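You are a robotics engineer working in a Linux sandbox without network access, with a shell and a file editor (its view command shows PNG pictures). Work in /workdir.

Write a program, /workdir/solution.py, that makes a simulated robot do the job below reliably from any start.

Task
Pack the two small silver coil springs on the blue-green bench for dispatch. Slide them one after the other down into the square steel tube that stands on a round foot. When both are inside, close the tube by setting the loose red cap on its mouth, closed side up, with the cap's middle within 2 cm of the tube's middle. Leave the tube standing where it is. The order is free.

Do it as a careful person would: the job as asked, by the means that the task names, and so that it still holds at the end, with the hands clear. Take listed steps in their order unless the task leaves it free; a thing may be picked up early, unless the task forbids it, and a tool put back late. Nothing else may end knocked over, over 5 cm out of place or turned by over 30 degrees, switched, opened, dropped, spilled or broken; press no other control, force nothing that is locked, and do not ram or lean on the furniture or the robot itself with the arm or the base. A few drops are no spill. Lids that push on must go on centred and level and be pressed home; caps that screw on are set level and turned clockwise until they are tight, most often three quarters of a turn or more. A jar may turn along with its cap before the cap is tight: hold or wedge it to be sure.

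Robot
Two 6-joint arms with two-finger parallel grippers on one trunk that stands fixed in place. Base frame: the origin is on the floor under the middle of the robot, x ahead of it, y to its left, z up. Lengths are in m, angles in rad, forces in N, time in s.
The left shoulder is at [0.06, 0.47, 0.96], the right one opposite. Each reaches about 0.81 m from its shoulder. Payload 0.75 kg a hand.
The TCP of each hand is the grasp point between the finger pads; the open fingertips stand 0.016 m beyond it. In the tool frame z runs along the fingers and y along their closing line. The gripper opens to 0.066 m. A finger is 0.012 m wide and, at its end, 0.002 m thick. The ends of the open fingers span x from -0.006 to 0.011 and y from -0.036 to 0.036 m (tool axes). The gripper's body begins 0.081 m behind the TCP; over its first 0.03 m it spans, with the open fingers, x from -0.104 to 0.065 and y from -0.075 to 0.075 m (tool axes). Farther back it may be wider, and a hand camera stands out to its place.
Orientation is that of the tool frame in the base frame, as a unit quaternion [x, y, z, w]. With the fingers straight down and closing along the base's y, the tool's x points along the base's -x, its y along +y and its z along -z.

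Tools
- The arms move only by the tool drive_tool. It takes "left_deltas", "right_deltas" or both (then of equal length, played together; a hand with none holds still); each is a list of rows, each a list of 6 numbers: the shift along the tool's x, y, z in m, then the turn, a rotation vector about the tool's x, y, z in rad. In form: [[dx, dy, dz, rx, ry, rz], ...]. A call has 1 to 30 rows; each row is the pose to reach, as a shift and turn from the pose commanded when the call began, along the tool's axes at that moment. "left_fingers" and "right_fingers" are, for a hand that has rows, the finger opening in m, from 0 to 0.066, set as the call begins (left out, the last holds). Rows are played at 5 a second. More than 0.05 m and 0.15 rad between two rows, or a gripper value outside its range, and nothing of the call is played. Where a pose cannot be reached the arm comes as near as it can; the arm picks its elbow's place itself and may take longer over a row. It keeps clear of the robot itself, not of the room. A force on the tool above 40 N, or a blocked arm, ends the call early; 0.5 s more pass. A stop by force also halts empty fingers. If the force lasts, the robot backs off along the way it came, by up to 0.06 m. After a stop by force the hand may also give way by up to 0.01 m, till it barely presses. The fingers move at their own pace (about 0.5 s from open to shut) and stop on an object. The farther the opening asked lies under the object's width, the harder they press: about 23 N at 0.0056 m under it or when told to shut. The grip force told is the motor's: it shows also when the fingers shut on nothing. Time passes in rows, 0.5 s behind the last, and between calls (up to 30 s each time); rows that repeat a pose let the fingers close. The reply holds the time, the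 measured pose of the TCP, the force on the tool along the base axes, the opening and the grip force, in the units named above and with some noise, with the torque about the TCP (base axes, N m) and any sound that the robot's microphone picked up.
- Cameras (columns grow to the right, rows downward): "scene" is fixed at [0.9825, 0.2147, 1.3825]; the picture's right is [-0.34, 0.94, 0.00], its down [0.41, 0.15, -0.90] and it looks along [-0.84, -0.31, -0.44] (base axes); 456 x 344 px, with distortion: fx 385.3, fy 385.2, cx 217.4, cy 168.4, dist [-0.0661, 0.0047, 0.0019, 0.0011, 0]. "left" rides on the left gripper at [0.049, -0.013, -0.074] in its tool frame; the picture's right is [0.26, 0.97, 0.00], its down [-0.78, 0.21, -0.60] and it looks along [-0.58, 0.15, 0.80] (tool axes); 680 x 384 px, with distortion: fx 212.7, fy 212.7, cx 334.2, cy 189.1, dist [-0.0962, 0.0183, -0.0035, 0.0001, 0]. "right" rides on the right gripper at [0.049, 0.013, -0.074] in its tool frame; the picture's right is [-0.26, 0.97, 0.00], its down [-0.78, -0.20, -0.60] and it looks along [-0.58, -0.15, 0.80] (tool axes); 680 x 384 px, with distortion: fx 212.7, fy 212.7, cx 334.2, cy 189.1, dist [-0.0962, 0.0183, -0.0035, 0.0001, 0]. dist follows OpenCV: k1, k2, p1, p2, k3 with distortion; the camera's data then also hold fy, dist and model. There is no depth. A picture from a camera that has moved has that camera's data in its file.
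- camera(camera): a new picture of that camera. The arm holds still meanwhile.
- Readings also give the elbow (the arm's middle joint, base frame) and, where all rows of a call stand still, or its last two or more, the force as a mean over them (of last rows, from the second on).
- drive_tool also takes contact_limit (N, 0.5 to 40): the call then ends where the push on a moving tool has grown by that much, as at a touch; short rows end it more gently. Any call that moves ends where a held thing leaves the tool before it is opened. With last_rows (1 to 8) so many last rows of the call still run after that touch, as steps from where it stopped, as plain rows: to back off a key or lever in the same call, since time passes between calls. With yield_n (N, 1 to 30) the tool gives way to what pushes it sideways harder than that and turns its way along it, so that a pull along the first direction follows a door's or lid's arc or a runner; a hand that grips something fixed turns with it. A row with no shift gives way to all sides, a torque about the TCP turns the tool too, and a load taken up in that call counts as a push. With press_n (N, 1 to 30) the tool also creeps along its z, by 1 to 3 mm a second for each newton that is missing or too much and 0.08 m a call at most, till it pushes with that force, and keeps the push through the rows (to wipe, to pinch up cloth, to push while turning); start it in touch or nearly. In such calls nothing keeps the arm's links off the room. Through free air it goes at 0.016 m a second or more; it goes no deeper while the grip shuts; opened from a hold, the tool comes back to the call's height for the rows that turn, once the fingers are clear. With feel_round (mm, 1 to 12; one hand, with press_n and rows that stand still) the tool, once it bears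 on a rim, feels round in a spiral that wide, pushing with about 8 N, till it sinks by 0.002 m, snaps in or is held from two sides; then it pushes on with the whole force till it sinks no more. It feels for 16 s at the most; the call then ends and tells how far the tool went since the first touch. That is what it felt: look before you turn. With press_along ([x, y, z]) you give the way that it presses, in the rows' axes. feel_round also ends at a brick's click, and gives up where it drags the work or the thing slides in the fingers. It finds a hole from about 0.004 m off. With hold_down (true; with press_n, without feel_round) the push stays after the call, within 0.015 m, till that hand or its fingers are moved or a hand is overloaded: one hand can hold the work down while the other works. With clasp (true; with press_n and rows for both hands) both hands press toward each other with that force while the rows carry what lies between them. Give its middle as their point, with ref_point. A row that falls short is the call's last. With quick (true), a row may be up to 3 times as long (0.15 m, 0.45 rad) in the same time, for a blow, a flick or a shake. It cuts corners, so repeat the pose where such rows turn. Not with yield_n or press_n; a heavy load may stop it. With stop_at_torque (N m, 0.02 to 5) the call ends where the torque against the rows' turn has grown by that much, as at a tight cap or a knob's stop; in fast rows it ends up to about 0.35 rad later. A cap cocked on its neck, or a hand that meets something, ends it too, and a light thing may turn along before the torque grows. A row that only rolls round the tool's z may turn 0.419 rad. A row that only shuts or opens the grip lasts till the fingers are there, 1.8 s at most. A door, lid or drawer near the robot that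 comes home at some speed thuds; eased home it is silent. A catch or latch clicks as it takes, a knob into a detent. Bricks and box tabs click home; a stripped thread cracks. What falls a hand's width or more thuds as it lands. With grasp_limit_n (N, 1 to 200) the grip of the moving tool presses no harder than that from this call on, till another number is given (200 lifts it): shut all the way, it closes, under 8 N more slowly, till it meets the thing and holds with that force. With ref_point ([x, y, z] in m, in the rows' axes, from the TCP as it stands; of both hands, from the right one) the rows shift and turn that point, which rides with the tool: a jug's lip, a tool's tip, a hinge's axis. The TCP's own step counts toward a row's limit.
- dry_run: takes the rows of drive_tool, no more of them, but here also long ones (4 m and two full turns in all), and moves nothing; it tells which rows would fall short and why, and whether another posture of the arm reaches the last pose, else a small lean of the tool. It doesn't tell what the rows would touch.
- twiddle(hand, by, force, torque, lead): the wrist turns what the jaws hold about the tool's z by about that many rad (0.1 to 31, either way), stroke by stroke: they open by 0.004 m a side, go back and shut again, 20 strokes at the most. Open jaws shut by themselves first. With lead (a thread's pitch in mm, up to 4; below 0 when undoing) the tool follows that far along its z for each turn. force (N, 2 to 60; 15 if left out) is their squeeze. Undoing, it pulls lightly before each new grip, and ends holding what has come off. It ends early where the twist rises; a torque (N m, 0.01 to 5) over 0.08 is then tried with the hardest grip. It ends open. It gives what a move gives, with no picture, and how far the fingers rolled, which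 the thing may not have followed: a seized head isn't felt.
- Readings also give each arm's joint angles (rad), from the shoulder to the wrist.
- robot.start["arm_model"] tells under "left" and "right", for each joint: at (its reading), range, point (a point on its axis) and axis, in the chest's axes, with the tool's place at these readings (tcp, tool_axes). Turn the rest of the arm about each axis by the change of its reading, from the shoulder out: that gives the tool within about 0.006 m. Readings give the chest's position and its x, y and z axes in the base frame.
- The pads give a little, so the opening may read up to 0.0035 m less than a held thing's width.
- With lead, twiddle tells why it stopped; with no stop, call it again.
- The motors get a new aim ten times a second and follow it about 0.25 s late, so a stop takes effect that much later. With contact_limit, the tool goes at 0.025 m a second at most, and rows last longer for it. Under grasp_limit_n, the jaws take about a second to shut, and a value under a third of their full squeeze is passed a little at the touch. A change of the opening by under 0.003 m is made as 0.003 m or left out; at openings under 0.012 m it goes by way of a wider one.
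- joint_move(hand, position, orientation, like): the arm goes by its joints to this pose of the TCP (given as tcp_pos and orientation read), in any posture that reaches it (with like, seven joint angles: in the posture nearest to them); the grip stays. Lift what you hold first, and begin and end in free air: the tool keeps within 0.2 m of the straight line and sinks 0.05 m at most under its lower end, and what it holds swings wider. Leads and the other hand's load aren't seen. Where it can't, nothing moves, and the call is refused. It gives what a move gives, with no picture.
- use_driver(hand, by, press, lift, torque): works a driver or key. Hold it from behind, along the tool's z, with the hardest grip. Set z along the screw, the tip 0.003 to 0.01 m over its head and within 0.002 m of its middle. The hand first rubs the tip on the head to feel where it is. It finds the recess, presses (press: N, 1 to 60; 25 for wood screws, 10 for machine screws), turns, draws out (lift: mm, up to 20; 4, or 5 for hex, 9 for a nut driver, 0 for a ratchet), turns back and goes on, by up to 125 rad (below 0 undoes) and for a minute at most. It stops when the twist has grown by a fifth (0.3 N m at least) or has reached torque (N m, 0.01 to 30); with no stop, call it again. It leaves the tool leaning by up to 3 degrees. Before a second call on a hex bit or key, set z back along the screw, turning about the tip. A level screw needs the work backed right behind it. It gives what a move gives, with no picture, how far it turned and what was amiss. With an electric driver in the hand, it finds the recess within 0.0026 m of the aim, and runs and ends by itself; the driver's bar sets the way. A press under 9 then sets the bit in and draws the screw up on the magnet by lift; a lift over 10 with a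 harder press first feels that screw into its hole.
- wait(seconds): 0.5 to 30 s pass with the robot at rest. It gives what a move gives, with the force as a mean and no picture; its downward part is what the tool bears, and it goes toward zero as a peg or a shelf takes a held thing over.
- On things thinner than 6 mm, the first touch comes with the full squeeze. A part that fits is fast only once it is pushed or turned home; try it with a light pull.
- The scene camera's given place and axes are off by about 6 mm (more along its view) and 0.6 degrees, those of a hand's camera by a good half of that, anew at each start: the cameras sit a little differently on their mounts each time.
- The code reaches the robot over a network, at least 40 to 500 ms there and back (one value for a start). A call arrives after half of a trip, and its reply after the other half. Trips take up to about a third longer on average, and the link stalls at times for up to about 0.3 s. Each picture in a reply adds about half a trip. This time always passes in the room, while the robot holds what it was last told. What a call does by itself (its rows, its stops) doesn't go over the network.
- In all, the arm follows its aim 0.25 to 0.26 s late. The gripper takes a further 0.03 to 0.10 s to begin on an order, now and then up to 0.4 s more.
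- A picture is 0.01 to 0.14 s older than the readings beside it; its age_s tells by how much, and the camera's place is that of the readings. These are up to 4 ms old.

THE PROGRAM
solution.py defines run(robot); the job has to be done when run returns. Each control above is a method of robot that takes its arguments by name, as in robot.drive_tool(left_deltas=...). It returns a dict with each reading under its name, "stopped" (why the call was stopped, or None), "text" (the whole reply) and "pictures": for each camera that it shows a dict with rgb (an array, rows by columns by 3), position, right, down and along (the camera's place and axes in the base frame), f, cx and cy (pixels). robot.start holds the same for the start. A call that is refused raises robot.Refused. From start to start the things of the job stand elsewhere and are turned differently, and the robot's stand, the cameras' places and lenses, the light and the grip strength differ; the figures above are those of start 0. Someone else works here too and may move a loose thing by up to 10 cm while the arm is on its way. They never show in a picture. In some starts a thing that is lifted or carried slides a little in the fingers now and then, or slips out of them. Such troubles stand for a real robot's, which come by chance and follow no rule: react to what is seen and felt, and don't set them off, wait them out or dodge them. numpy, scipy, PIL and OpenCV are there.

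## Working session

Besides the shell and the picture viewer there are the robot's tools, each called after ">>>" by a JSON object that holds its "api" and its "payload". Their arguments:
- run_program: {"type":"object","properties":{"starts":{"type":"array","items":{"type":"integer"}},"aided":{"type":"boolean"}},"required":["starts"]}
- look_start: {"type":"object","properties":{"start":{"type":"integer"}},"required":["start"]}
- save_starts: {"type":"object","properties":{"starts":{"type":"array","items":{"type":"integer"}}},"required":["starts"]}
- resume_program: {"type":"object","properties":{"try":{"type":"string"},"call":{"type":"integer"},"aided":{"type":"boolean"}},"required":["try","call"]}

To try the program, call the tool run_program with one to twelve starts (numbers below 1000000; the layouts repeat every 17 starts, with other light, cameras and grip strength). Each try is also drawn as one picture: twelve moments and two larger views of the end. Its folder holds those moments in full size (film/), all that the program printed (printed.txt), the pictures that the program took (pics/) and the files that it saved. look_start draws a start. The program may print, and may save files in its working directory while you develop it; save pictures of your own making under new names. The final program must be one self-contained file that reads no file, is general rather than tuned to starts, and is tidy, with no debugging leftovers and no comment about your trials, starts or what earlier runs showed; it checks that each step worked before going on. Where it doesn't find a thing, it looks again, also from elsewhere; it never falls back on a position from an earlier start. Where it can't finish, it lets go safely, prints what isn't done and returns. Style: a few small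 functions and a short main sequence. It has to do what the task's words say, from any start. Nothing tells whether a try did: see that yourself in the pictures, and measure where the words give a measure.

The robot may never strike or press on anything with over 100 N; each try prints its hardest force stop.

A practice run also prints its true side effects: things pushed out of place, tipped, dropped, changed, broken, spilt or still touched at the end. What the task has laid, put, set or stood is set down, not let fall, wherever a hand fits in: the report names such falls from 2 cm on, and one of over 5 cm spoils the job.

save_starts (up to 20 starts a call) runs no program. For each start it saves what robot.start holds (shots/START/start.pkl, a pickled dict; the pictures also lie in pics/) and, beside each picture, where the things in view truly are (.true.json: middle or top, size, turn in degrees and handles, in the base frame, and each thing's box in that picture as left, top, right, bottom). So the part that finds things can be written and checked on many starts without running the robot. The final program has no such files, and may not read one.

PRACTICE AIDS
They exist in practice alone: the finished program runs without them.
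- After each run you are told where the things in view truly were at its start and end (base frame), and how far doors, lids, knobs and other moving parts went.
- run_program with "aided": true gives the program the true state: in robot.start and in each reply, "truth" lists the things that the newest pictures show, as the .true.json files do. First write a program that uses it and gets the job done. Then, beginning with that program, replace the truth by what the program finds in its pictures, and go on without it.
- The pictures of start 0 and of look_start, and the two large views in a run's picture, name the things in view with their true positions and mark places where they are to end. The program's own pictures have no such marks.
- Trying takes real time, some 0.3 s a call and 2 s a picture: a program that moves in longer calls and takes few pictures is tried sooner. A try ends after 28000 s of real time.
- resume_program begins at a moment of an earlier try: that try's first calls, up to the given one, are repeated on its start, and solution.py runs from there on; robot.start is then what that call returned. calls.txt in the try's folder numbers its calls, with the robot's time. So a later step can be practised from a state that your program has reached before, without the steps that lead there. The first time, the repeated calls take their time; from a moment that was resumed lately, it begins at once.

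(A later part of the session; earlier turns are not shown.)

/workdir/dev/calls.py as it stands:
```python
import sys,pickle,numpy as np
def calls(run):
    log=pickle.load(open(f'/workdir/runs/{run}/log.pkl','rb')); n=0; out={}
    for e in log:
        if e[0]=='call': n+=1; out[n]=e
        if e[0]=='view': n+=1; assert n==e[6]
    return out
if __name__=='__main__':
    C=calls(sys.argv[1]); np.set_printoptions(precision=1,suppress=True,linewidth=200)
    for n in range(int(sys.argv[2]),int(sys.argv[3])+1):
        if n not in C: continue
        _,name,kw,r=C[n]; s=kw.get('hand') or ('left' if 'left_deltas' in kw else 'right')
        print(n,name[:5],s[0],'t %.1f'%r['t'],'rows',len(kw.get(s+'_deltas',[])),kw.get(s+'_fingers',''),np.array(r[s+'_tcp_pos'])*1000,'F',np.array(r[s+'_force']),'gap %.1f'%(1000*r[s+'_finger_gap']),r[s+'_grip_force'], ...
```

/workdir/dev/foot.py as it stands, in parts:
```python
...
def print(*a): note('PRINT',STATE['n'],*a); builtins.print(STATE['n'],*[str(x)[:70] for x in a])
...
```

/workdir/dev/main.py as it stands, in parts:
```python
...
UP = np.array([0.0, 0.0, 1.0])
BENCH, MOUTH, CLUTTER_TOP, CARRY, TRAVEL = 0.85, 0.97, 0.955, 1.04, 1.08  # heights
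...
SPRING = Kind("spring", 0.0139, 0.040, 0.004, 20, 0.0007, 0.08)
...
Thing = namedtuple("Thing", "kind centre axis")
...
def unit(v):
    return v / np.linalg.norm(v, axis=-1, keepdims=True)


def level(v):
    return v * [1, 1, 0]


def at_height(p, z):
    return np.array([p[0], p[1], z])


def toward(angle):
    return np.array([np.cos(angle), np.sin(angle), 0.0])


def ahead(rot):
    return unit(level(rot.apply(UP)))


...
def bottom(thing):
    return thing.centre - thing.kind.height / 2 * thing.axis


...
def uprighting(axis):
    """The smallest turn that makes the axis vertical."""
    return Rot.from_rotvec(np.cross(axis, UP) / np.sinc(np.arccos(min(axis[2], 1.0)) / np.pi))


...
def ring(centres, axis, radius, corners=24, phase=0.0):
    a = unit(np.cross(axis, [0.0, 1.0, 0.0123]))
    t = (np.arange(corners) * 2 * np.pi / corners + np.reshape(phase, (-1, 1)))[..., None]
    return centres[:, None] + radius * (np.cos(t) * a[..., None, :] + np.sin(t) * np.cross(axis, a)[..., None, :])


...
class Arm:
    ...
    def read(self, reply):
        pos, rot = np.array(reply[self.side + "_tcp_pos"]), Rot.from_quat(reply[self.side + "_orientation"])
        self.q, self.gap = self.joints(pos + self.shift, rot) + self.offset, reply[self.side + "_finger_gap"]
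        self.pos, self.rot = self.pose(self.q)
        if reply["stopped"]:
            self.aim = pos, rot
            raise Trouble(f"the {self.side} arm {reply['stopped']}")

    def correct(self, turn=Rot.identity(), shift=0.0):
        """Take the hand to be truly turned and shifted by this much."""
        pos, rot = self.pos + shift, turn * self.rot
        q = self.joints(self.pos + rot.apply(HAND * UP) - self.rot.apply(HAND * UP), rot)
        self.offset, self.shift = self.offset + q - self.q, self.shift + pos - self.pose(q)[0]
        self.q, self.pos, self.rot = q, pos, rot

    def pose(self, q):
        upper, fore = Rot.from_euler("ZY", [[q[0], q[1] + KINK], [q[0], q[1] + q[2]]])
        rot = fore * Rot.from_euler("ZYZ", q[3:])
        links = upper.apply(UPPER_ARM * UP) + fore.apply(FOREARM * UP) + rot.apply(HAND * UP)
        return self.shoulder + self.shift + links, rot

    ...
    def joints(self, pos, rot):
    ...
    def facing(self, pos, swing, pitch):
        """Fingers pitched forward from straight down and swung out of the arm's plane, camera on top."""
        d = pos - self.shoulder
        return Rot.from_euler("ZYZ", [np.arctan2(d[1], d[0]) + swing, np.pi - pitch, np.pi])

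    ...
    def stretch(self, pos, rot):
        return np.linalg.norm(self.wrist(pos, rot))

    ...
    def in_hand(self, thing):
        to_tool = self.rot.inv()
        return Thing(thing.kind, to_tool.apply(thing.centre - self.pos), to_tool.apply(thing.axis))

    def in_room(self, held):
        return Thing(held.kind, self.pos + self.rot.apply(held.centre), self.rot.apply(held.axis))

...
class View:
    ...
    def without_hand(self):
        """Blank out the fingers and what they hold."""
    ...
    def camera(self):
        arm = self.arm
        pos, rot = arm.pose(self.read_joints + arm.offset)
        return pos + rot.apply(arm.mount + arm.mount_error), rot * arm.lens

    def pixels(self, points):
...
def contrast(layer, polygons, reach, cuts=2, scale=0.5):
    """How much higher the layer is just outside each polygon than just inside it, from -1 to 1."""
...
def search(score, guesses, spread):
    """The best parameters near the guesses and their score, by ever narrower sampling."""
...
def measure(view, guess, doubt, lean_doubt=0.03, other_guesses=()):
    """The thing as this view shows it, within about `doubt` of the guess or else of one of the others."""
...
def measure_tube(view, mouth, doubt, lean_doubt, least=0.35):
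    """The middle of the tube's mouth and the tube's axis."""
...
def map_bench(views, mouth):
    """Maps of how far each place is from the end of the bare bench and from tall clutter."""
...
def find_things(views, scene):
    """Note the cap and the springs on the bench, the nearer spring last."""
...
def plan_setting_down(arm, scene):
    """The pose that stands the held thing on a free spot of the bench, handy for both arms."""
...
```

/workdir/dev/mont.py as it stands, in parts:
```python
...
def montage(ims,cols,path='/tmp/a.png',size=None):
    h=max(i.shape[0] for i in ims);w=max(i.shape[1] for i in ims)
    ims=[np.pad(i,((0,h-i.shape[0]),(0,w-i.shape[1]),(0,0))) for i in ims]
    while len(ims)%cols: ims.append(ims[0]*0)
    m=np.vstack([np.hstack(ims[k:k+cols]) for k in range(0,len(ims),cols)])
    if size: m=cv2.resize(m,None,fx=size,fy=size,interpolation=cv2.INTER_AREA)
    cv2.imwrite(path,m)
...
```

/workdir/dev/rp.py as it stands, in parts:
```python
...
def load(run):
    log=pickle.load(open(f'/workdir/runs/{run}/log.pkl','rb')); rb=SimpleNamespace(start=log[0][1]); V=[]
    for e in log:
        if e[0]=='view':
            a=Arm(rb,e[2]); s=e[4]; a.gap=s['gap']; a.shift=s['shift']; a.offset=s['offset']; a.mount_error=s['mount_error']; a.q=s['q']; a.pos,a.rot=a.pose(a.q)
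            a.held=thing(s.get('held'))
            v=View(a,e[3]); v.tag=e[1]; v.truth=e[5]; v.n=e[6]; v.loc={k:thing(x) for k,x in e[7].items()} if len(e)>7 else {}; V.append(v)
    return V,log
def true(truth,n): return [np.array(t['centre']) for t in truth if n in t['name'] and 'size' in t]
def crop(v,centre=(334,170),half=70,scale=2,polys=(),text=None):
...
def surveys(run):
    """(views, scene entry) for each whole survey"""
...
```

View /tmp/a.png

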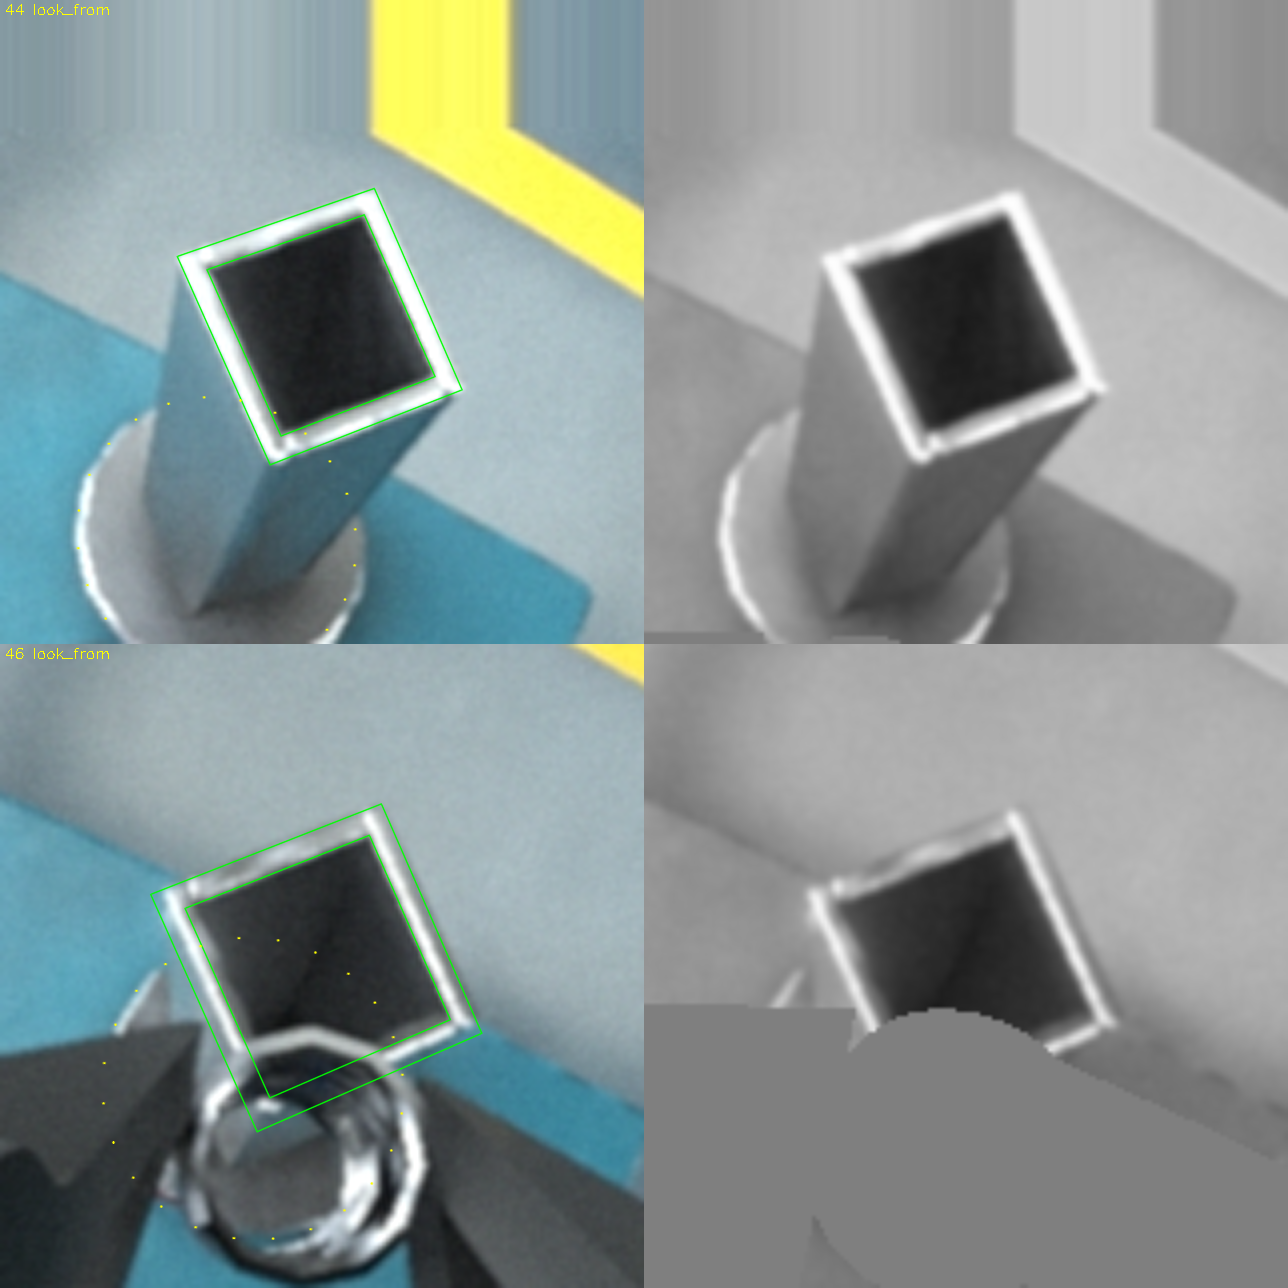

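```bash
cd /workdir/dev && cat > ds.py <<'E'
# data set of tube sightings with a held spring
from rp import *
import os
def cases(globs):
    for d in sorted(sum([glob.glob('/workdir/runs/'+g) for g in globs],[])):
        r=os.path.basename(d); V,log=load(r)
        for i,v in enumerate(V):
            if v.tag in('slide_in',) and V[i-1].tag=='look_from' and v.arm.held:
                yield r,V[i-3],V[i-2].without_hand(),V[i-1].without_hand(),v,V[i+1]
def rel(v):
    """true spring centre minus mouth"""
    if not true(v.truth,'pot'): return None
    tm=true(v.truth,'pot')[0]+0.06*UP; sp=[p for p in true(v.truth,'spring') if p[2]>0.965]
    return sp[0]-tm if sp else None
E
cat > h18.py <<'E'
from ds import *
R=[]
for r,vh,v1,v2,v3,v4 in cases(sys.argv[1:]):
    a=v3.arm; f=ahead(a.rot); B=np.array([f,np.cross(UP,f),UP]); held=a.held
    m1,ax=measure_tube(v1,v1.loc['mouth'],0.01,0.03,least=0); U=uprighting(ax)
    e1=B@(U.apply(v1.arm.in_room(held).centre-m1)-rel(v1))*1000
    e0=(v1.arm.in_room(held).centre-v1.loc['mouth']-rel(v1))[2]*1000
    m2=measure_tube(v2,v2.loc['mouth'],0.003,0.005,least=0)[0]
    e2=B@(v2.arm.in_room(held).centre-m2-rel(v2))*1000
    ep=B@(v2.arm.in_room(held).centre-v2.loc['mouth']-rel(v2))*1000
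    e3=B@(a.in_room(held).centre-v3.loc['mouth']-rel(v3))*1000
    print('%s %3d %s z0 %5.1f'%(r[9:],v3.n,a.side[0],e0),'v1',e1,'pred2',ep,'v2',e2,'hover',e3)
    R.append([e0,*e1,*ep,*e2,*e3])
R=np.array(R); print(R.mean(0)); print(R.std(0))
E
python3 h18.py '011*' '012*' | sed 's/  */ /g'
```

```text
113 52 l z0 0.4 v1 [ 0.9 -0.9 1.1] pred2 [-0.5 -1.1 0.7] v2 [-0.7 -0.6 0.8] hover [ 0.1 -0.9 1.2]
113 84 l z0 2.5 v1 [0.5 1.4 2.8] pred2 [-0. 2. 2.2] v2 [-0.8 1.1 3.6] hover [-1.1 0.4 3.6]
113 146 l z0 -0.3 v1 [0.1 0.3 2.1] pred2 [0.2 1. 1.3] v2 [-0.1 1.4 2.1] hover [-0.2 2.3 2. ]
114 53 r z0 -2.4 v1 [ 3. 4.2 -0.1] pred2 [2.7 3.4 0.1] v2 [1.2 1.7 0.9] hover [1.8 1.1 0.2]
114 82 r z0 -0.1 v1 [ 6.5 0.6 -4.1] pred2 [ 7.4 0.5 -4.3] v2 [1.6 0.5 1.9] hover [0.9 0.7 1.9]
4 52 r z0 4.7 v1 [2.4 1.4 2.1] pred2 [2.4 1.3 2.5] v2 [0.5 0.9 3.3] hover [0.3 0.8 3.8]
4 83 l z0 3.5 v1 [1.6 1.7 0.7] pred2 [ 0.8 1. -0. ] v2 [1.2 1. 0.5] hover [ 1. -0.6 -0.1]
8 50 l z0 -0.7 v1 [ 0.3 0.6 -0.6] pred2 [ 0.5 0.2 -1.4] v2 [ 0.2 0.2 -1.4] hover [-0.1 -0.6 -1.3]
8 82 r z0 2.4 v1 [-1.1 -1.6 4.7] pred2 [-1.9 -1.2 4.5] v2 [-1. -0.3 2.3] hover [-0.2 0. 2.1]
200 53 r z0 0.0 v1 [ 1.8 -0.7 -0.5] pred2 [ 2.1 -0.4 -0.6] v2 [ 1.4 0.1 -0.6] hover [ 0.8 1. -0.3]
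200 84 r z0 0.0 v1 [ 1.2 -0.6 0.2] pred2 [ 1.8 -0.5 -0.1] v2 [ 1.2 -0.8 -0.5] hover [ 1.5 -0. -0.4]
201 51 l z0 3.4 v1 [0.9 1. 2.6] pred2 [1.4 0.8 2.2] v2 [ 0.5 -0.4 2.9] hover [ 0.3 -1.2 2.4]
201 81 r z0 8.0 v1 [2. 1.3 5. ] pred2 [1.3 2.6 4.7] v2 [0.7 1.1 5.1] hover [ 1.4 -0.1 5.4]
202 49 l z0 1.8 v1 [0.5 0.5 1. ] pred2 [0.8 0.6 1.2] v2 [0. 0.9 2.8] hover [0.6 0.6 3.3]
202 80 r z0 1.6 v1 [ 1.7 -1.6 1. ] pred2 [ 1.4 -0.7 0.1] v2 [ 0.7 -0.7 -0.7] hover [ 0.5 0.6 -0.5]
203 52 r z0 -0.5 v1 [ 0.7 -0.4 1. ] pred2 [ 0.6 -0.3 1.3] v2 [0.2 0.1 0. ] hover [1.2 0.6 0.1]
203 82 r z0 2.9 v1 [ 1.2 1. -0.3] pred2 [ 1.6 1. -0.3] v2 [0.6 0.5 0.8] hover [ 0.3 -1. 0.7]
204 50 l z0 -0.7 v1 [ 2. -0.2 1. ] pred2 [ 1.5 -0.1 0.7] v2 [ 0.6 -0. -0. ] hover [ 0.8 -0.5 0.9]
204 80 r z0 -1.6 v1 [ 2.1 2. -1. ] pred2 [ 2.7 1.8 -0.7] v2 [1.7 1. 0.3] hover [ 1.4 -0.2 1. ]
205 50 l z0 0.4 v1 [ 1.1 -2.6 2. ] pred2 [ 0.8 -2.4 2.1] v2 [ 0.4 -2. 0.7] hover [ 0.5 -1.2 1.2]
205 80 r z0 2.0 v1 [-1.6 -0.5 5.5] pred2 [-1. -1. 5.4] v2 [-1.6 -0.5 3.6] hover [-1.1 -1.3 4.6]
206 51 l z0 1.6 v1 [0.8 1.9 1.3] pred2 [0.3 1.8 1.6] v2 [ 4.4 -1. -6.4] hover [ 4.3 -0.8 -7. ]
207 52 r z0 1.8 v1 [ 1.5 -4.6 1.2] pred2 [ 1.4 -3.7 1.3] v2 [ 0.4 -2.3 2. ] hover [-0.2 0.2 2.2]
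207 81 r z0 3.5 v1 [-0.3 -3.1 2.1] pred2 [-0.4 -2.7 2.5] v2 [-0.7 -2. 3.1] hover [-1. -0.5 3.4]
209 51 l z0 0.9 v1 [2.2 0.2 0.6] pred2 [1.9 0.2 1.1] v2 [ 1.1 -1.2 1. ] hover [ 0.5 -1.8 1.2]
209 84 r z0 1.3 v1 [-0.3 0.4 1.3] pred2 [0.6 0.4 0.9] v2 [0.6 0.7 0.1] hover [-0.3 0.9 -0. ]
210 48 l z0 -0.4 v1 [0.8 2.2 2.2] pred2 [-0.3 1.2 1.6] v2 [-0.3 1.2 -0.1] hover [ 0.4 -0.9 0.9]
210 77 l z0 1.6 v1 [-0.3 2.1 3.1] pred2 [0.2 1.8 2.7] v2 [0.4 1.9 1.7] hover [-0.1 -0.2 1.4]
211 48 l z0 -0.2 v1 [ 2.2 -1.6 -1.1] pred2 [ 2.3 -1.9 -0.9] v2 [ 1.7 -1.4 -0.4] hover [ 1.7 -0.7 -0.6]
211 82 l z0 -0.1 v1 [ 0.4 -0.1 3.3] pred2 [ 0.6 -0.7 3.3] v2 [ 0.9 -0.2 0.2] hover [ 1.7 -0.9 -0.1]
213 48 l z0 -1.0 v1 [ 2.3 0.6 -2. ] pred2 [ 1.9 -0.4 -0.9] v2 [1.2 0.1 1. ] hover [ 1.3 -0.5 0.1]
213 80 r z0 2.0 v1 [1.9 1.5 3.9] pred2 [1.7 1.5 3.1] v2 [ 2.4 1.4 -0.1] hover [2.3 0.7 0.6]
213 92 r z0 1.5 v1 [0.7 1.3 4.7] pred2 [0.3 0.9 5. ] v2 [1.3 1. 1.5] hover [1.7 0.4 1.3]
[ 1.2 1.2 0.2 1.4 1.1 0.2 1.3 0.7 0.1 1. 0.7 -0.1 1.1]
[2. 1.4 1.7 2.1 1.5 1.5 2. 1.1 1.1 2. 1.1 0.9 2.1]
```

```bash
cd /workdir/dev && cat > h19.py <<'E'
from ds import *
ims=[]; S={}; _s=main.search
def s2(score,g,sp):
    x,f=_s(score,g,sp); S.update(x=x,f=f); return x,f
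main.search=s2
for r,vh,v1,v2,v3,v4 in list(cases(['011*','012*']))[::2]:
  for v in (v1,v2):
    a=v.arm; f=ahead(a.rot); l=np.cross(UP,f)
    m,ax=measure_tube(v,v.loc['mouth'],*((0.003,0.005) if v is v2 else (0.01,0.03)),least=0); x=S['x']
    c=ring(m[None],ax[None],1,4,x[3]+np.pi/4)[0]-m; k=np.argmax(c@f); e1=c[k]; e2=np.cross(e1,ax)
    g=np.linspace(-.03,.03,211); P=m-g[:,None,None]*e1+g[None,:,None]*e2
    im=cv2.remap(np.ascontiguousarray(v.picture['rgb'][:,:,::-1]),v.pixels(P).astype(np.float32),None,cv2.INTER_CUBIC)
    for h in (16,20):
        for sx in(-1,1):
            for sy in (-1,1): cv2.circle(im,(int(105+sx*h*3.5),int(105+sy*h*3.5)),1,(0,0,255),-1)
    ims.append(lab(im,'%s %d'%(r[9:],v.n)))
montage(ims,6)
E
python3 h19.py
```

```text
(no output)
```

View /tmp/a.png

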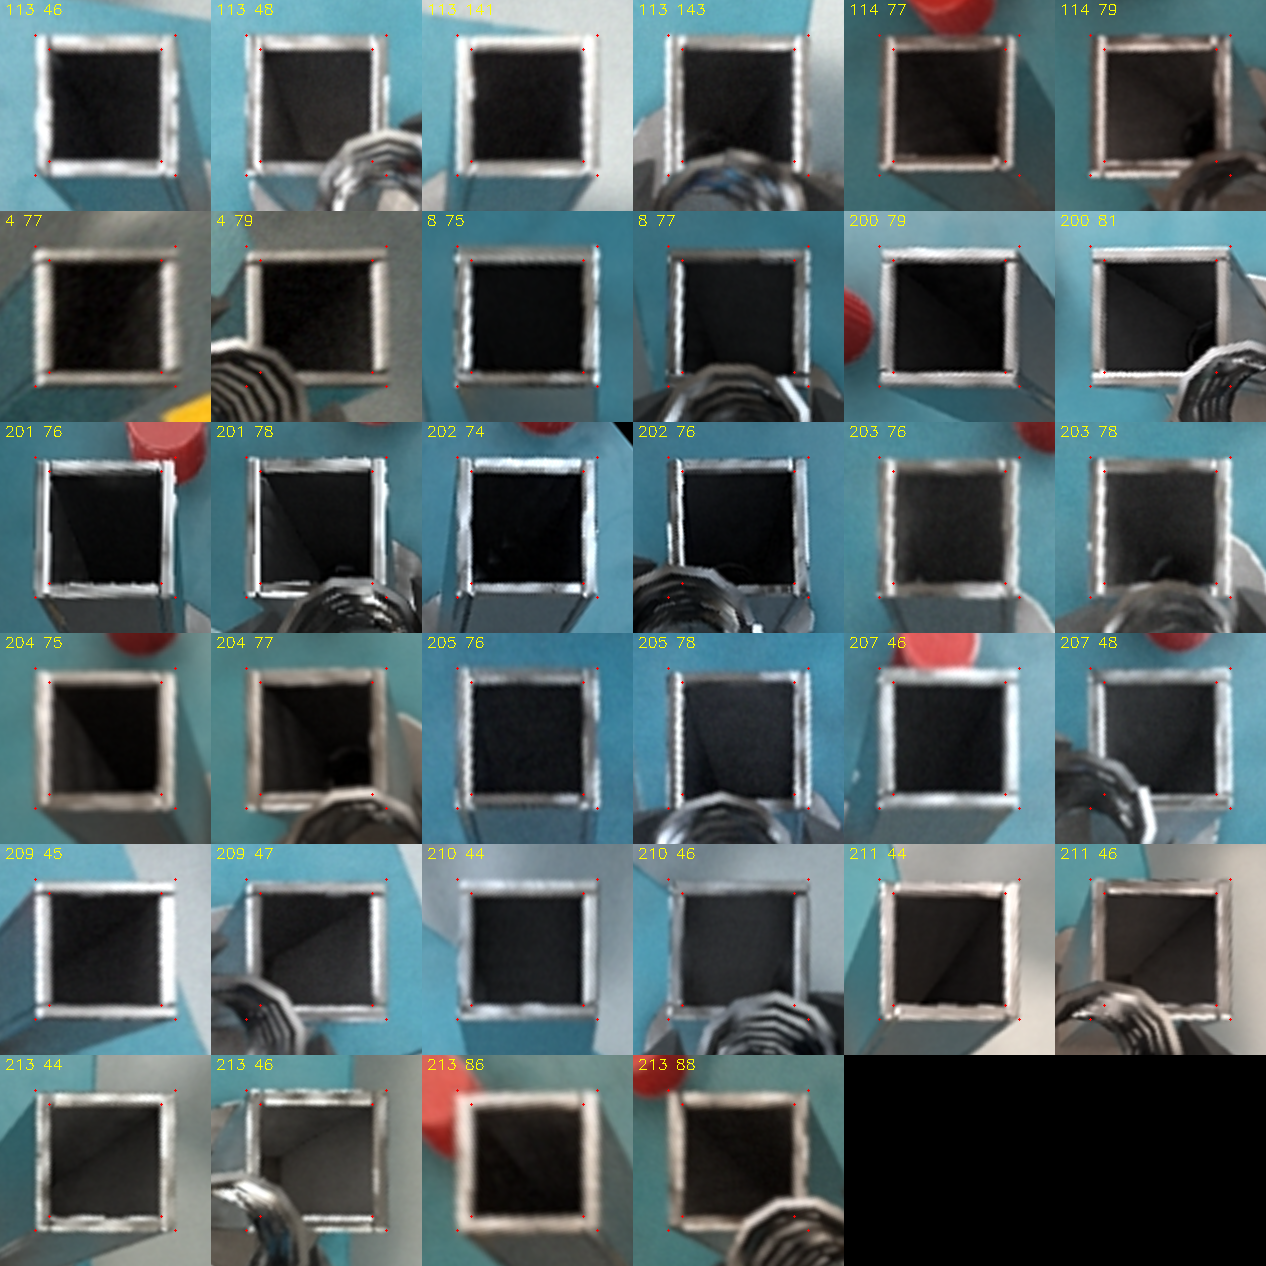

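```bash
cd /workdir/dev && cat > h20.py <<'E'
from ds import *
from calls import calls
for r,vh,v1,v2,v3,v4 in cases(sys.argv[1:]):
    a=v3.arm; f=ahead(a.rot); B=np.array([f,np.cross(UP,f),UP]); held=a.held; m=v3.loc['mouth']
    h=a.in_room(held); e=B@(rel(v3)-(h.centre-m))*1000
    b0=B@(bottom(h)-m)*1000; lean0=np.degrees(B@h.axis)[:2]
    C=calls(r); rep=C[v3.n+1][3]; rep=dict(rep,stopped=None); a.read(rep); h=a.in_room(held)
    b1=B@(bottom(h)-m)*1000
    tt=[t for t in v3.truth if 'pot' in t['name'] and 'size' in t][0]; yaw=np.radians(tt.get('turn',tt.get('turned',0)))
    T=np.array([toward(yaw),toward(yaw+np.pi/2)])@B.T
    k=np.clip((b0[2]+e[2])/(b0[2]-b1[2]),0,1); c=b0+(b1-b0)*k+e
    print('%s %3d %s'%(r[9:],v3.n,a.side[0]),'hover',b0,'lean',lean0,'end',b1,'err',e,'at rim',(T@(c*[1,1,0])),'F',round(rep[a.side+'_force'][2]),'' if v4.n==v3.n+2 else 'HIT')
print(tt)
E
python3 h20.py '011*' '012*' | sed 's/  */ /g'
```

```text
113 52 l hover [0.4 0.4 8.2] lean [-0.3 0.3] end [ 0.9 -0.5 -11.1] err [-0.1 0.9 -1.2] at rim [0.9 0.5] F -2 
113 84 l hover [ 0.3 0.6 10.7] lean [-1.1 -1. ] end [ 1.1 1.2 -3.8] err [ 1.1 -0.4 -3.6] at rim [ 0.8 -1.7] F 5 HIT
113 146 l hover [-0.4 -0.5 8. ] lean [-0.6 -0.6] end [ -0.8 -0.6 -13. ] err [ 0.2 -2.3 -2. ] at rim [-2.8 -0.1] F -5 
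114 53 r hover [ 0.5 -0.1 10.2] lean [-1.5 -0.4] end [ 1.3 -0.4 -8.7] err [-1.8 -1.1 -0.2] at rim [-0.2 -1.6] F -3 
114 82 r hover [0.4 0.1 9.9] lean [-1.4 0.4] end [ 0.5 0.4 -13.3] err [-0.9 -0.7 -1.9] at rim [ 0.3 -0.6] F -5 
4 52 r hover [ 0.4 0.3 12.9] lean [-1.4 -1.3] end [ 1.9 0.6 -12.5] err [-0.3 -0.8 -3.8] at rim [ 0.7 -0.1] F 0 
4 83 l hover [-0.5 0.2 12.9] lean [-1. 0.3] end [ -0.4 -0.1 -12.8] err [-1. 0.6 0.1] at rim [-0. 1.6] F -5 
8 50 l hover [-0.2 -0.1 11.8] lean [-1.4 0.8] end [ 0.1 -2.2 -10.9] err [0.1 0.6 1.3] at rim [-0.4 -0.6] F -1 
8 82 r hover [ 0.4 -0.5 11.1] lean [-1.5 1.5] end [ 0.1 -0.2 -12.8] err [ 0.2 -0. -2.1] at rim [0.5 0.3] F -1 
200 53 r hover [0.7 0.1 8.7] lean [-1. -0.2] end [ -0.1 0.5 -13.1] err [-0.8 -1. 0.3] at rim [-0.1 -0.8] F -6 
200 84 r hover [-0.4 0.1 10.6] lean [-1. -0.2] end [ -0.4 0.4 -11.3] err [-1.5 0. 0.4] at rim [-1.8 -0.6] F -5 
201 51 l hover [ 0.1 -0.6 11.4] lean [-1.1 0.5] end [ 1.8 -1.3 -11.8] err [-0.3 1.2 -2.4] at rim [ 0.5 -0. ] F -1 
201 81 r hover [ 0.4 0.1 11.4] lean [-1.2 -0.9] end [ 0.4 0.6 -10.3] err [-1.4 0.1 -5.4] at rim [-1. -0.4] F 0 
202 49 l hover [ 0.1 -0.2 11.3] lean [-0.8 0.4] end [ 0.3 -0.2 -14.4] err [-0.6 -0.6 -3.3] at rim [-0.8 -0.3] F 0 
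202 80 r hover [ 0.2 0. 10.5] lean [-0.7 -0.8] end [ -0.3 1. -11.8] err [-0.5 -0.6 0.5] at rim [-0.4 -0.3] F -7 
203 52 r hover [ 0.3 0.2 10.1] lean [-1.2 -0.2] end [ 0.7 -0.5 -7.1] err [-1.2 -0.6 -0.1] at rim [-0.3 -1. ] F -5 
203 82 r hover [ 0.4 0. 10.8] lean [-1. -0.1] end [ 0.4 -0.5 -14.8] err [-0.3 1. -0.7] at rim [-0.8 0.3] F -3 
204 50 l hover [-0.2 -0.5 10.9] lean [-1. 0.6] end [ 0.2 -0.8 -13.2] err [-0.8 0.5 -0.9] at rim [-0.8 0.4] F -2 
204 80 r hover [ 0.2 -0.3 10. ] lean [-0.7 -0.6] end [ 0.1 -0.8 -12.1] err [-1.4 0.2 -1. ] at rim [-0.8 -0.9] F -5 
205 50 l hover [-0.1 0.4 10.2] lean [-1.3 0.4] end [ 0.9 -0.9 -11.8] err [-0.5 1.2 -1.2] at rim [0.4 1. ] F -1 
205 80 r hover [-0.1 -0.2 9.6] lean [-1. 0.3] end [ 0.1 0.1 -14.7] err [ 1.1 1.3 -4.6] at rim [-0.8 1.4] F -5 
206 51 l hover [-0.7 -0.1 9. ] lean [-0.2 -1. ] end [ 1.2 -0.1 -6.5] err [-4.3 0.8 7. ] at rim [-0.2 3.2] F -1 
207 52 r hover [-0.3 -0.6 9.2] lean [-0.9 -0.3] end [ -0.2 -0.7 -13.9] err [ 0.2 -0.2 -2.2] at rim [ 0.3 -0.8] F -1 
207 81 r hover [ 0.3 -0.3 9.4] lean [-1. 0.2] end [ 0.1 -0.2 -13. ] err [ 1. 0.5 -3.4] at rim [0.1 1.2] F -6 
209 51 l hover [-0.6 0. 8.2] lean [-0.9 -0.2] end [ -0.2 -0.5 -13.5] err [-0.5 1.8 -1.2] at rim [1.1 1.6] F -2 
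209 84 r hover [-0.3 0.5 11. ] lean [-1.4 -1.2] end [ -0. 0.7 -13.4] err [ 0.3 -0.9 0. ] at rim [ 0.3 -0.3] F -1 
210 48 l hover [-0.1 -0.3 7.9] lean [-0.5 0.5] end [ 1. -0.5 -13.3] err [-0.4 0.9 -0.9] at rim [0.3 0.5] F -2 
210 77 l hover [ 0.3 -0.4 8.4] lean [-1.2 0.6] end [ 0.4 -0.5 -11.9] err [ 0.1 0.2 -1.4] at rim [ 0.2 -0.5] F -3 
211 48 l hover [-0.1 0.3 8.4] lean [-0.7 0.3] end [ 0.3 0.5 -13.4] err [-1.7 0.7 0.6] at rim [-0.7 1.8] F 1 
211 82 l hover [0.2 0.1 8.9] lean [-1.1 0.7] end [ 0.8 0.9 -9.7] err [-1.7 0.9 0.1] at rim [-0.3 1.8] F -2 
213 48 l hover [-0.3 0.1 10.1] lean [-1.4 0.6] end [ -0. -0.5 -11.7] err [-1.3 0.5 -0.1] at rim [-0.9 1.2] F 3 
213 80 r hover [ 0.2 -0. 8.6] lean [-1.7 -0.3] end [ 2.4 0.5 -0.6] err [-2.3 -0.7 -0.6] at rim [-0. -0.3] F 2 HIT
213 92 r hover [-1.7 0.1 9.3] lean [-0.6 -0.1] end [ -0.1 0.8 -12.3] err [-1.7 -0.4 -1.3] at rim [-2.4 -1.4] F 1 
{'name': 'rod pot', 'centre': [0.369, -0.064, 0.91], 'size': [0.09, 0.09, 0.12], 'yaw': -179.0, 'tilt': 0, 'foot_top_z': [0.85, 0.97]}
```

```bash
cd /workdir/dev && grep -n "" ../runs/012_start206/calls.txt | sed -n 60,72p; cat > h21.py <<'E'
from rp import *
from calls import calls
V,log=load('012_start206'); v=V[-1]; a=v.arm; C=calls('012_start206'); a.read(C[63][3])
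np.set_printoptions(precision=2)
print(a.q-a.offset, C[63][3]['left_joint angles'] if 'left_joint angles' in C[63][3] else C[63][3].keys())
print([ (j['range']) for j in log[0][1]['arm_model']['left']['joints']] if 'joints' in log[0][1]['arm_model']['left'] else log[0][1]['arm_model']['left'])
for sw in np.arange(-3.2,3.2,0.1):
    p=np.array([.301,.057,.8916]); r=a.facing(p,sw,np.radians(55))
    if abs(a.joints(p,r)[5]-1.12)<0.1: print(sw,a.joints(p,r),a.joints(at_height(p,TRAVEL),r),a.stretch(at_height(p,TRAVEL),r))
E
python3 h21.py
```

```text
60:60 97.3 s drive_tool
61:61 101.0 s drive_tool
62:62 101.2 s camera
63:63 106.1 s drive_tool
[-0.62  0.53  0.88 -0.42  1.33 -2.33] [0.616, 0.534, 0.0, 0.88, 0.419, 1.323, 2.323]
{'at': [1.03777, 0.1583, 0.0, 1.0369, 0.00052, 1.9539, 1.03568], 'range': [[-3.05433, 3.05433], [-1.81514, 1.22173], [0.0, 0.0], [0.03491, 3.10669], [-3.05433, 3.05433], [-1.8326, 2.19911], [-3.05433, 3.05433]], 'point': [[0.06, 0.47, -0.048], [0.06, 0.47, 0.0], [0.06, 0.47, 0.0], [0.1139, 0.3786, 0.2869], [0.2084, 0.2184, 0.3602], [0.2557, 0.1382, 0.3969], [0.2553, 0.1389, 0.2922]], 'axis': [[0.0, 0.0, -1.0], [0.8613, 0.5081, 0.0], [0.0, 0.0, 0.0], [0.8613, 0.5081, 0.0], [-0.4727, 0.8012, -0.3669], [0.8614, 0.5079, -0.0005], [0.0042, -0.0061, 1.0]], 'slides': [False, False, False, False, False, False, False], 'tcp': [0.2549, 0.1395, 0.1972], 'tool_axes': [[-1.0, 0.0015, 0.0034], [0.0015, 1.0, 0.0061], [-0.0034, 0.0061, -1.0]]}
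```

```bash
cd /workdir/dev && cat > h21.py <<'E'
from rp import *
from calls import calls
V,log=load('012_start206'); v=V[-1]; a=v.arm; C=calls('012_start206')
a.held=a.in_hand(measure(v,a.in_room(a.held),0.004,0.08,[a.in_room(Thing(SPRING,t.apply(a.held.centre),t.apply(a.held.axis))) for t in [Rot.from_rotvec([0,t,0]) for t in (-0.7,-0.35,0.35,0.7,1.05)]]))
a.read(C[63][3])
np.set_printoptions(precision=3)
print(a.held, a.in_room(a.held))
S,e=next(surveys('012_start206'))
sc=SimpleNamespace(mouth=e[2],packed=0); sc.bare,sc.clutter=map_bench(S,sc.mouth); find_things(S,sc); sc.springs.pop()
p,r=plan_setting_down(a,sc); print(p,r.as_matrix(),a.joints(p,r),a.joints(at_height(p,TRAVEL),r)-a.offset)
print([t for t in v.truth if 'spring' in t['name']])
E
python3 h21.py
```

```text
Thing(kind=Kind(name='spring', radius=0.0139, height=0.04, grip_depth=0.004, squeeze=20, tolerance=0.0007, lean_doubt=0.08), centre=array([-0.004,  0.002,  0.027]), axis=array([ 0.893, -0.097, -0.439])) Thing(kind=Kind(name='spring', radius=0.0139, height=0.04, grip_depth=0.004, squeeze=20, tolerance=0.0007, lean_doubt=0.08), centre=array([0.485, 0.052, 1.051]), axis=array([ 0.177, -0.467,  0.867]))
[0.301 0.057 0.892] [[ 0.574  0.048  0.818]
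 [-0.052 -0.994  0.095]
 [ 0.817 -0.097 -0.568]] [-1.371  0.524  1.737  1.123  1.143  1.124] [-1.371  0.267  1.459  0.967  1.451  1.631]
[{'name': 'medium coil spring', 'centre': [0.5, 0.047, 1.012], 'size': [0.028, 0.028, 0.04], 'yaw': 51.0, 'tilt': 29, 'foot_top_z': [0.985, 1.039]}, {'name': 'medium coil spring', 'centre': [0.607, 0.014, 0.87], 'size': [0.028, 0.028, 0.04], 'yaw': 153.0, 'tilt': 0, 'foot_top_z': [0.85, 0.89]}]
```

```bash
cd /workdir/dev && cat > h22.py <<'E'
from ds import *
import copy
def tscore(view,mouth,yaw,axes,reach,wi=1,wo=.5,wf=.5,drop=0.0):
    inner=view.pixels(ring(mouth-drop*axes,axes,0.016*2**.5,4,yaw)); outer=view.pixels(ring(mouth-drop*axes,axes,0.02*2**.5,4,yaw))
    foot=view.pixels(ring(mouth-0.118*axes,axes,0.0445))
    return wi*contrast(view.light,inner,reach,10,0.4)+wo*contrast(view.teal,outer,reach,10)+wf*contrast(view.teal,foot,reach)
def axs(x): return unit(np.c_[x,np.ones(len(x))])
def setq(a,v): a.q=v.arm_raw+a.offset; a.pos,a.rot=a.pose(a.q)
def prep(c):
    r,vh,v1,v2,v3,v4=c
    a=v1.arm
    for v in (v1,v2,v3): v.arm_raw=v.arm.q-v.arm.offset
    for v in (v1,v2,v3): v.arm=a
    S={}; _s=main.search
    def s2(score,g,sp):
        x,f=_s(score,g,sp); S.update(x=x,f=f); return x,f
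    main.search=s2; m,ax=measure_tube(v1,v1.loc['mouth'],0.01,0.03,least=0); main.search=_s
    first,fs=a.pos,uprighting(ax).apply(m-a.pos); a.correct(uprighting(ax)); setq(a,v2)
    return SimpleNamespace(r=r,v1=v1,v2=v2,v3=v3,a=a,first=first,m1=first+fs,yaw=S['x'][3],state=(a.offset.copy(),a.shift.copy()))
def finish(c,m2,m1):
    a=c.a; sight=m2-a.pos; went=level(a.pos-c.first); shown=level(m1-c.first-sight)
    turn=Rot.from_rotvec(UP*np.arctan2(np.cross(shown,went)[2],shown@went)); a.correct(turn); m=a.pos+turn.apply(sight)
    setq(a,c.v3); f=ahead(a.rot); B=np.array([f,np.cross(UP,f),UP]); e=B@(a.in_room(a.held).centre-m-rel(c.v3))*1000
    a.offset,a.shift=c.state[0].copy(),c.state[1].copy(); setq(a,c.v2); return e
def cur(c): return measure_tube(c.v2,c.m1,0.003,0.005,least=0)[0],c.m1
def joint(slack=0.0007,w=0.003,wfar=1.0,lean=0.005,**kw):
    def f(c):
        fw=unit(level(c.a.pos-c.first)); D=np.array([fw,np.cross(UP,fw)]); sp=np.array([.003,.003,.003,.05,lean,lean,slack,.003])
        def score(x,reach):
            m=c.m1+x[:,:3]; ax=axs(x[:,4:6]); y=c.yaw+x[:,3]
            return tscore(c.v2,m,y,ax,reach,**kw)+wfar*tscore(c.v1,m+x[:,6:]@D,y,ax,reach,**kw)-w*np.square(x/sp)[:,[4,5,6]].sum(1)
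        x,fit=search(score,[np.zeros(8)]*2,sp); return c.m1+x[:3],c.m1+x[:3]+x[6:]@D
    return f
def slide(k):
    def f(c):
        m2=cur(c)[0]; eye=c.v2.camera()[0]; z=k*c.m1[2]+(1-k)*m2[2]; return eye+(m2-eye)*(z-eye[2])/(m2[2]-eye[2]),c.m1
    return f
if __name__=='__main__':
    C=[prep(c) for c in cases(sys.argv[2:])]
    for name in sys.argv[1].split(';'):
        f=eval(name); E=np.array([finish(c,*f(c)) for c in C]); np.set_printoptions(precision=2)
        d=np.abs(E-E.mean(0)); print('%-44s'%name,'mean',E.mean(0),'sd',E.std(0),'max',d.max(0),[C[i].r[9:]+'/%d'%C[i].v3.n for i in d.argmax(0)],flush=True)
E
time python3 h22.py 'cur;slide(.5);slide(1);joint();joint(w=.01);joint(w=.03);joint(w=.01,drop=.001);joint(w=.01,wo=1);joint(w=.01,wf=0);joint(w=.01,lean=.02)' '011*' '012*'
```

```text
cur                                          mean [ 0.7  -0.11  1.07] sd [1.06 0.87 2.12] max [3.62 2.43 8.04] ['206/51', '113/146', '206/51']
slide(.5)                                    mean [ 0.6  -0.11  1.24] sd [0.95 0.85 1.81] max [2.36 2.32 4.25] ['206/51', '113/146', '206/51']
slide(1)                                     mean [ 0.5  -0.12  1.4 ] sd [1.02 0.92 2.13] max [2.55 2.22 5.55] ['205/80', '114/82', '114/82']
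joint()                                      mean [ 0.64 -0.08  1.28] sd [1.13 0.93 1.98] max [4.1  2.5  6.56] ['114/82', '114/82', '114/82']
joint(w=.01)                                 mean [ 0.6  -0.09  1.45] sd [1.11 0.93 2.  ] max [4.11 2.43 6.16] ['114/82', '114/82', '114/82']
joint(w=.03)                                 mean [ 0.55 -0.12  1.69] sd [1.09 0.91 2.04] max [4.   2.32 5.36] ['114/82', '113/146', '114/82']
joint(w=.01,drop=.001)                       mean [ 0.6  -0.1   0.44] sd [1.11 0.92 2.01] max [4.09 2.39 6.11] ['114/82', '114/82', '114/82']
joint(w=.01,wo=1)                            mean [ 0.71 -0.07  1.25] sd [1.04 0.89 1.83] max [3.08 2.25 4.77] ['114/82', '113/146', '114/82']
joint(w=.01,wf=0)                            mean [ 0.39 -0.14  1.9 ] sd [0.82 0.83 1.64] max [2.   2.36 4.05] ['205/80', '113/146', '205/80']
joint(w=.01,lean=.02)                        mean [ 0.57 -0.1   1.54] sd [1.13 0.92 2.02] max [4.12 2.39 6.19] ['114/82', '114/82', '114/82']
real	1m56.912s
user	1m55.915s
sys	0m1.020s
```

```bash
cd /workdir/dev && cat > h23.py <<'E'
from ds import *
ims=[]
for r,vh,v1,v2,v3,v4 in list(cases(['011*','012*']))[1::2]:
    v=v3; m=v.loc['mouth']; raw=crop(v,v.pixels(m),52,2,text='%s %d'%(r[9:],v.n)); v.without_hand()
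    c=np.round(v.pixels(m)); mk=cv2.resize(cv2.getRectSubPix(np.float32(np.isnan(v.light)),(105,105),tuple(map(float,c))),None,fx=2,fy=2)
    b=raw.copy(); b[mk>.5]=(b[mk>.5]*0.5+[0,0,100]).astype(np.uint8); ims+=[raw,b]
montage(ims,6)
E
python3 h23.py
```

```text
(no output)
```

View /tmp/a.png

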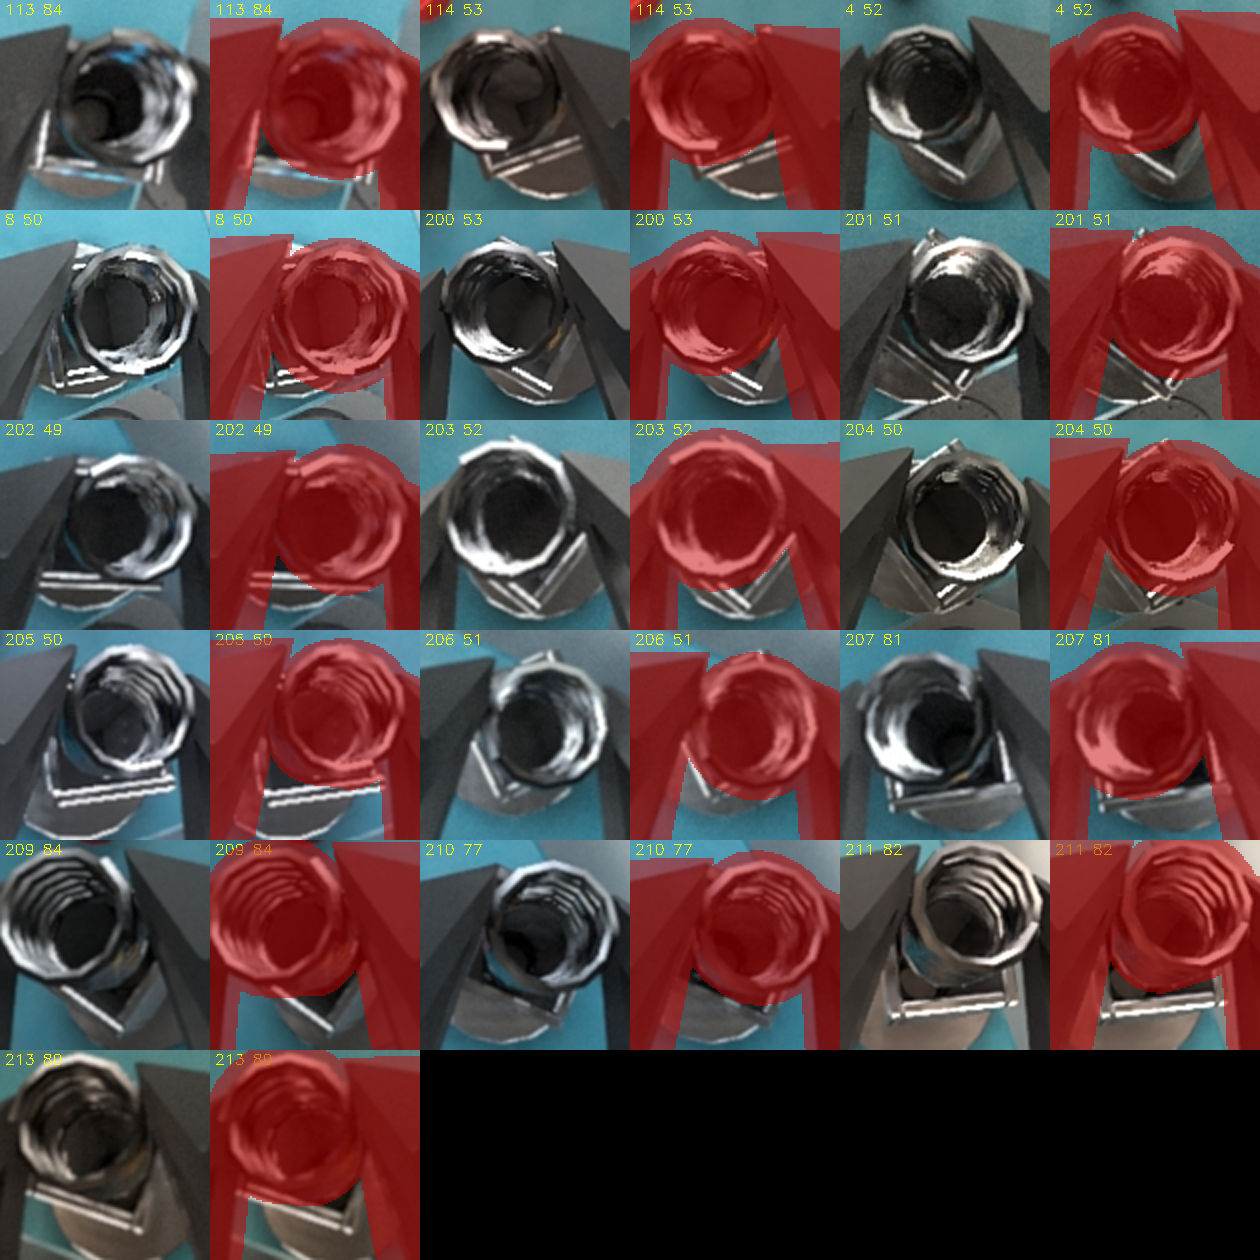

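```bash
cd /workdir/dev && cat > h24.py <<'E'
from ds import *
ims=[]; S={}; _s=main.search
def s2(score,g,sp):
    x,f=_s(score,g,sp); S.update(x=x,f=f); return x,f
main.search=s2
out=[]
for r,vh,v1,v2,v3,v4 in list(cases(['011*','012*'])):
    v=v1; m,ax=measure_tube(v,v.loc['mouth'],0.01,0.03,least=0); x=S['x']
    polys=[v.pixels(ring(m[None],ax[None],h*2**.5,4,x[3])) for h in (.016,.02)]+[v.pixels(ring((m-.118*ax)[None],ax[None],.0445))]
    out.append((np.hypot(*x[4:]),crop(v,v.pixels(m-0.05*UP),70,3,polys,text='%s %d %.2f %s'%(r[9:],v.n,S['f'],np.degrees(x[4:])))))
out.sort(key=lambda o:-o[0]); print(np.degrees([o[0] for o in out]))
montage([o[1] for o in out[:6]],3)
E
python3 h24.py
```

```text
[2.6 2.5 2.  1.9 1.8 1.7 1.6 1.5 1.5 1.4 1.3 1.2 1.1 1.1 1.  0.9 0.9 0.9 0.8 0.8 0.8 0.7 0.7 0.7 0.6 0.6 0.5 0.5 0.3 0.3 0.3 0.2 0.2]
```

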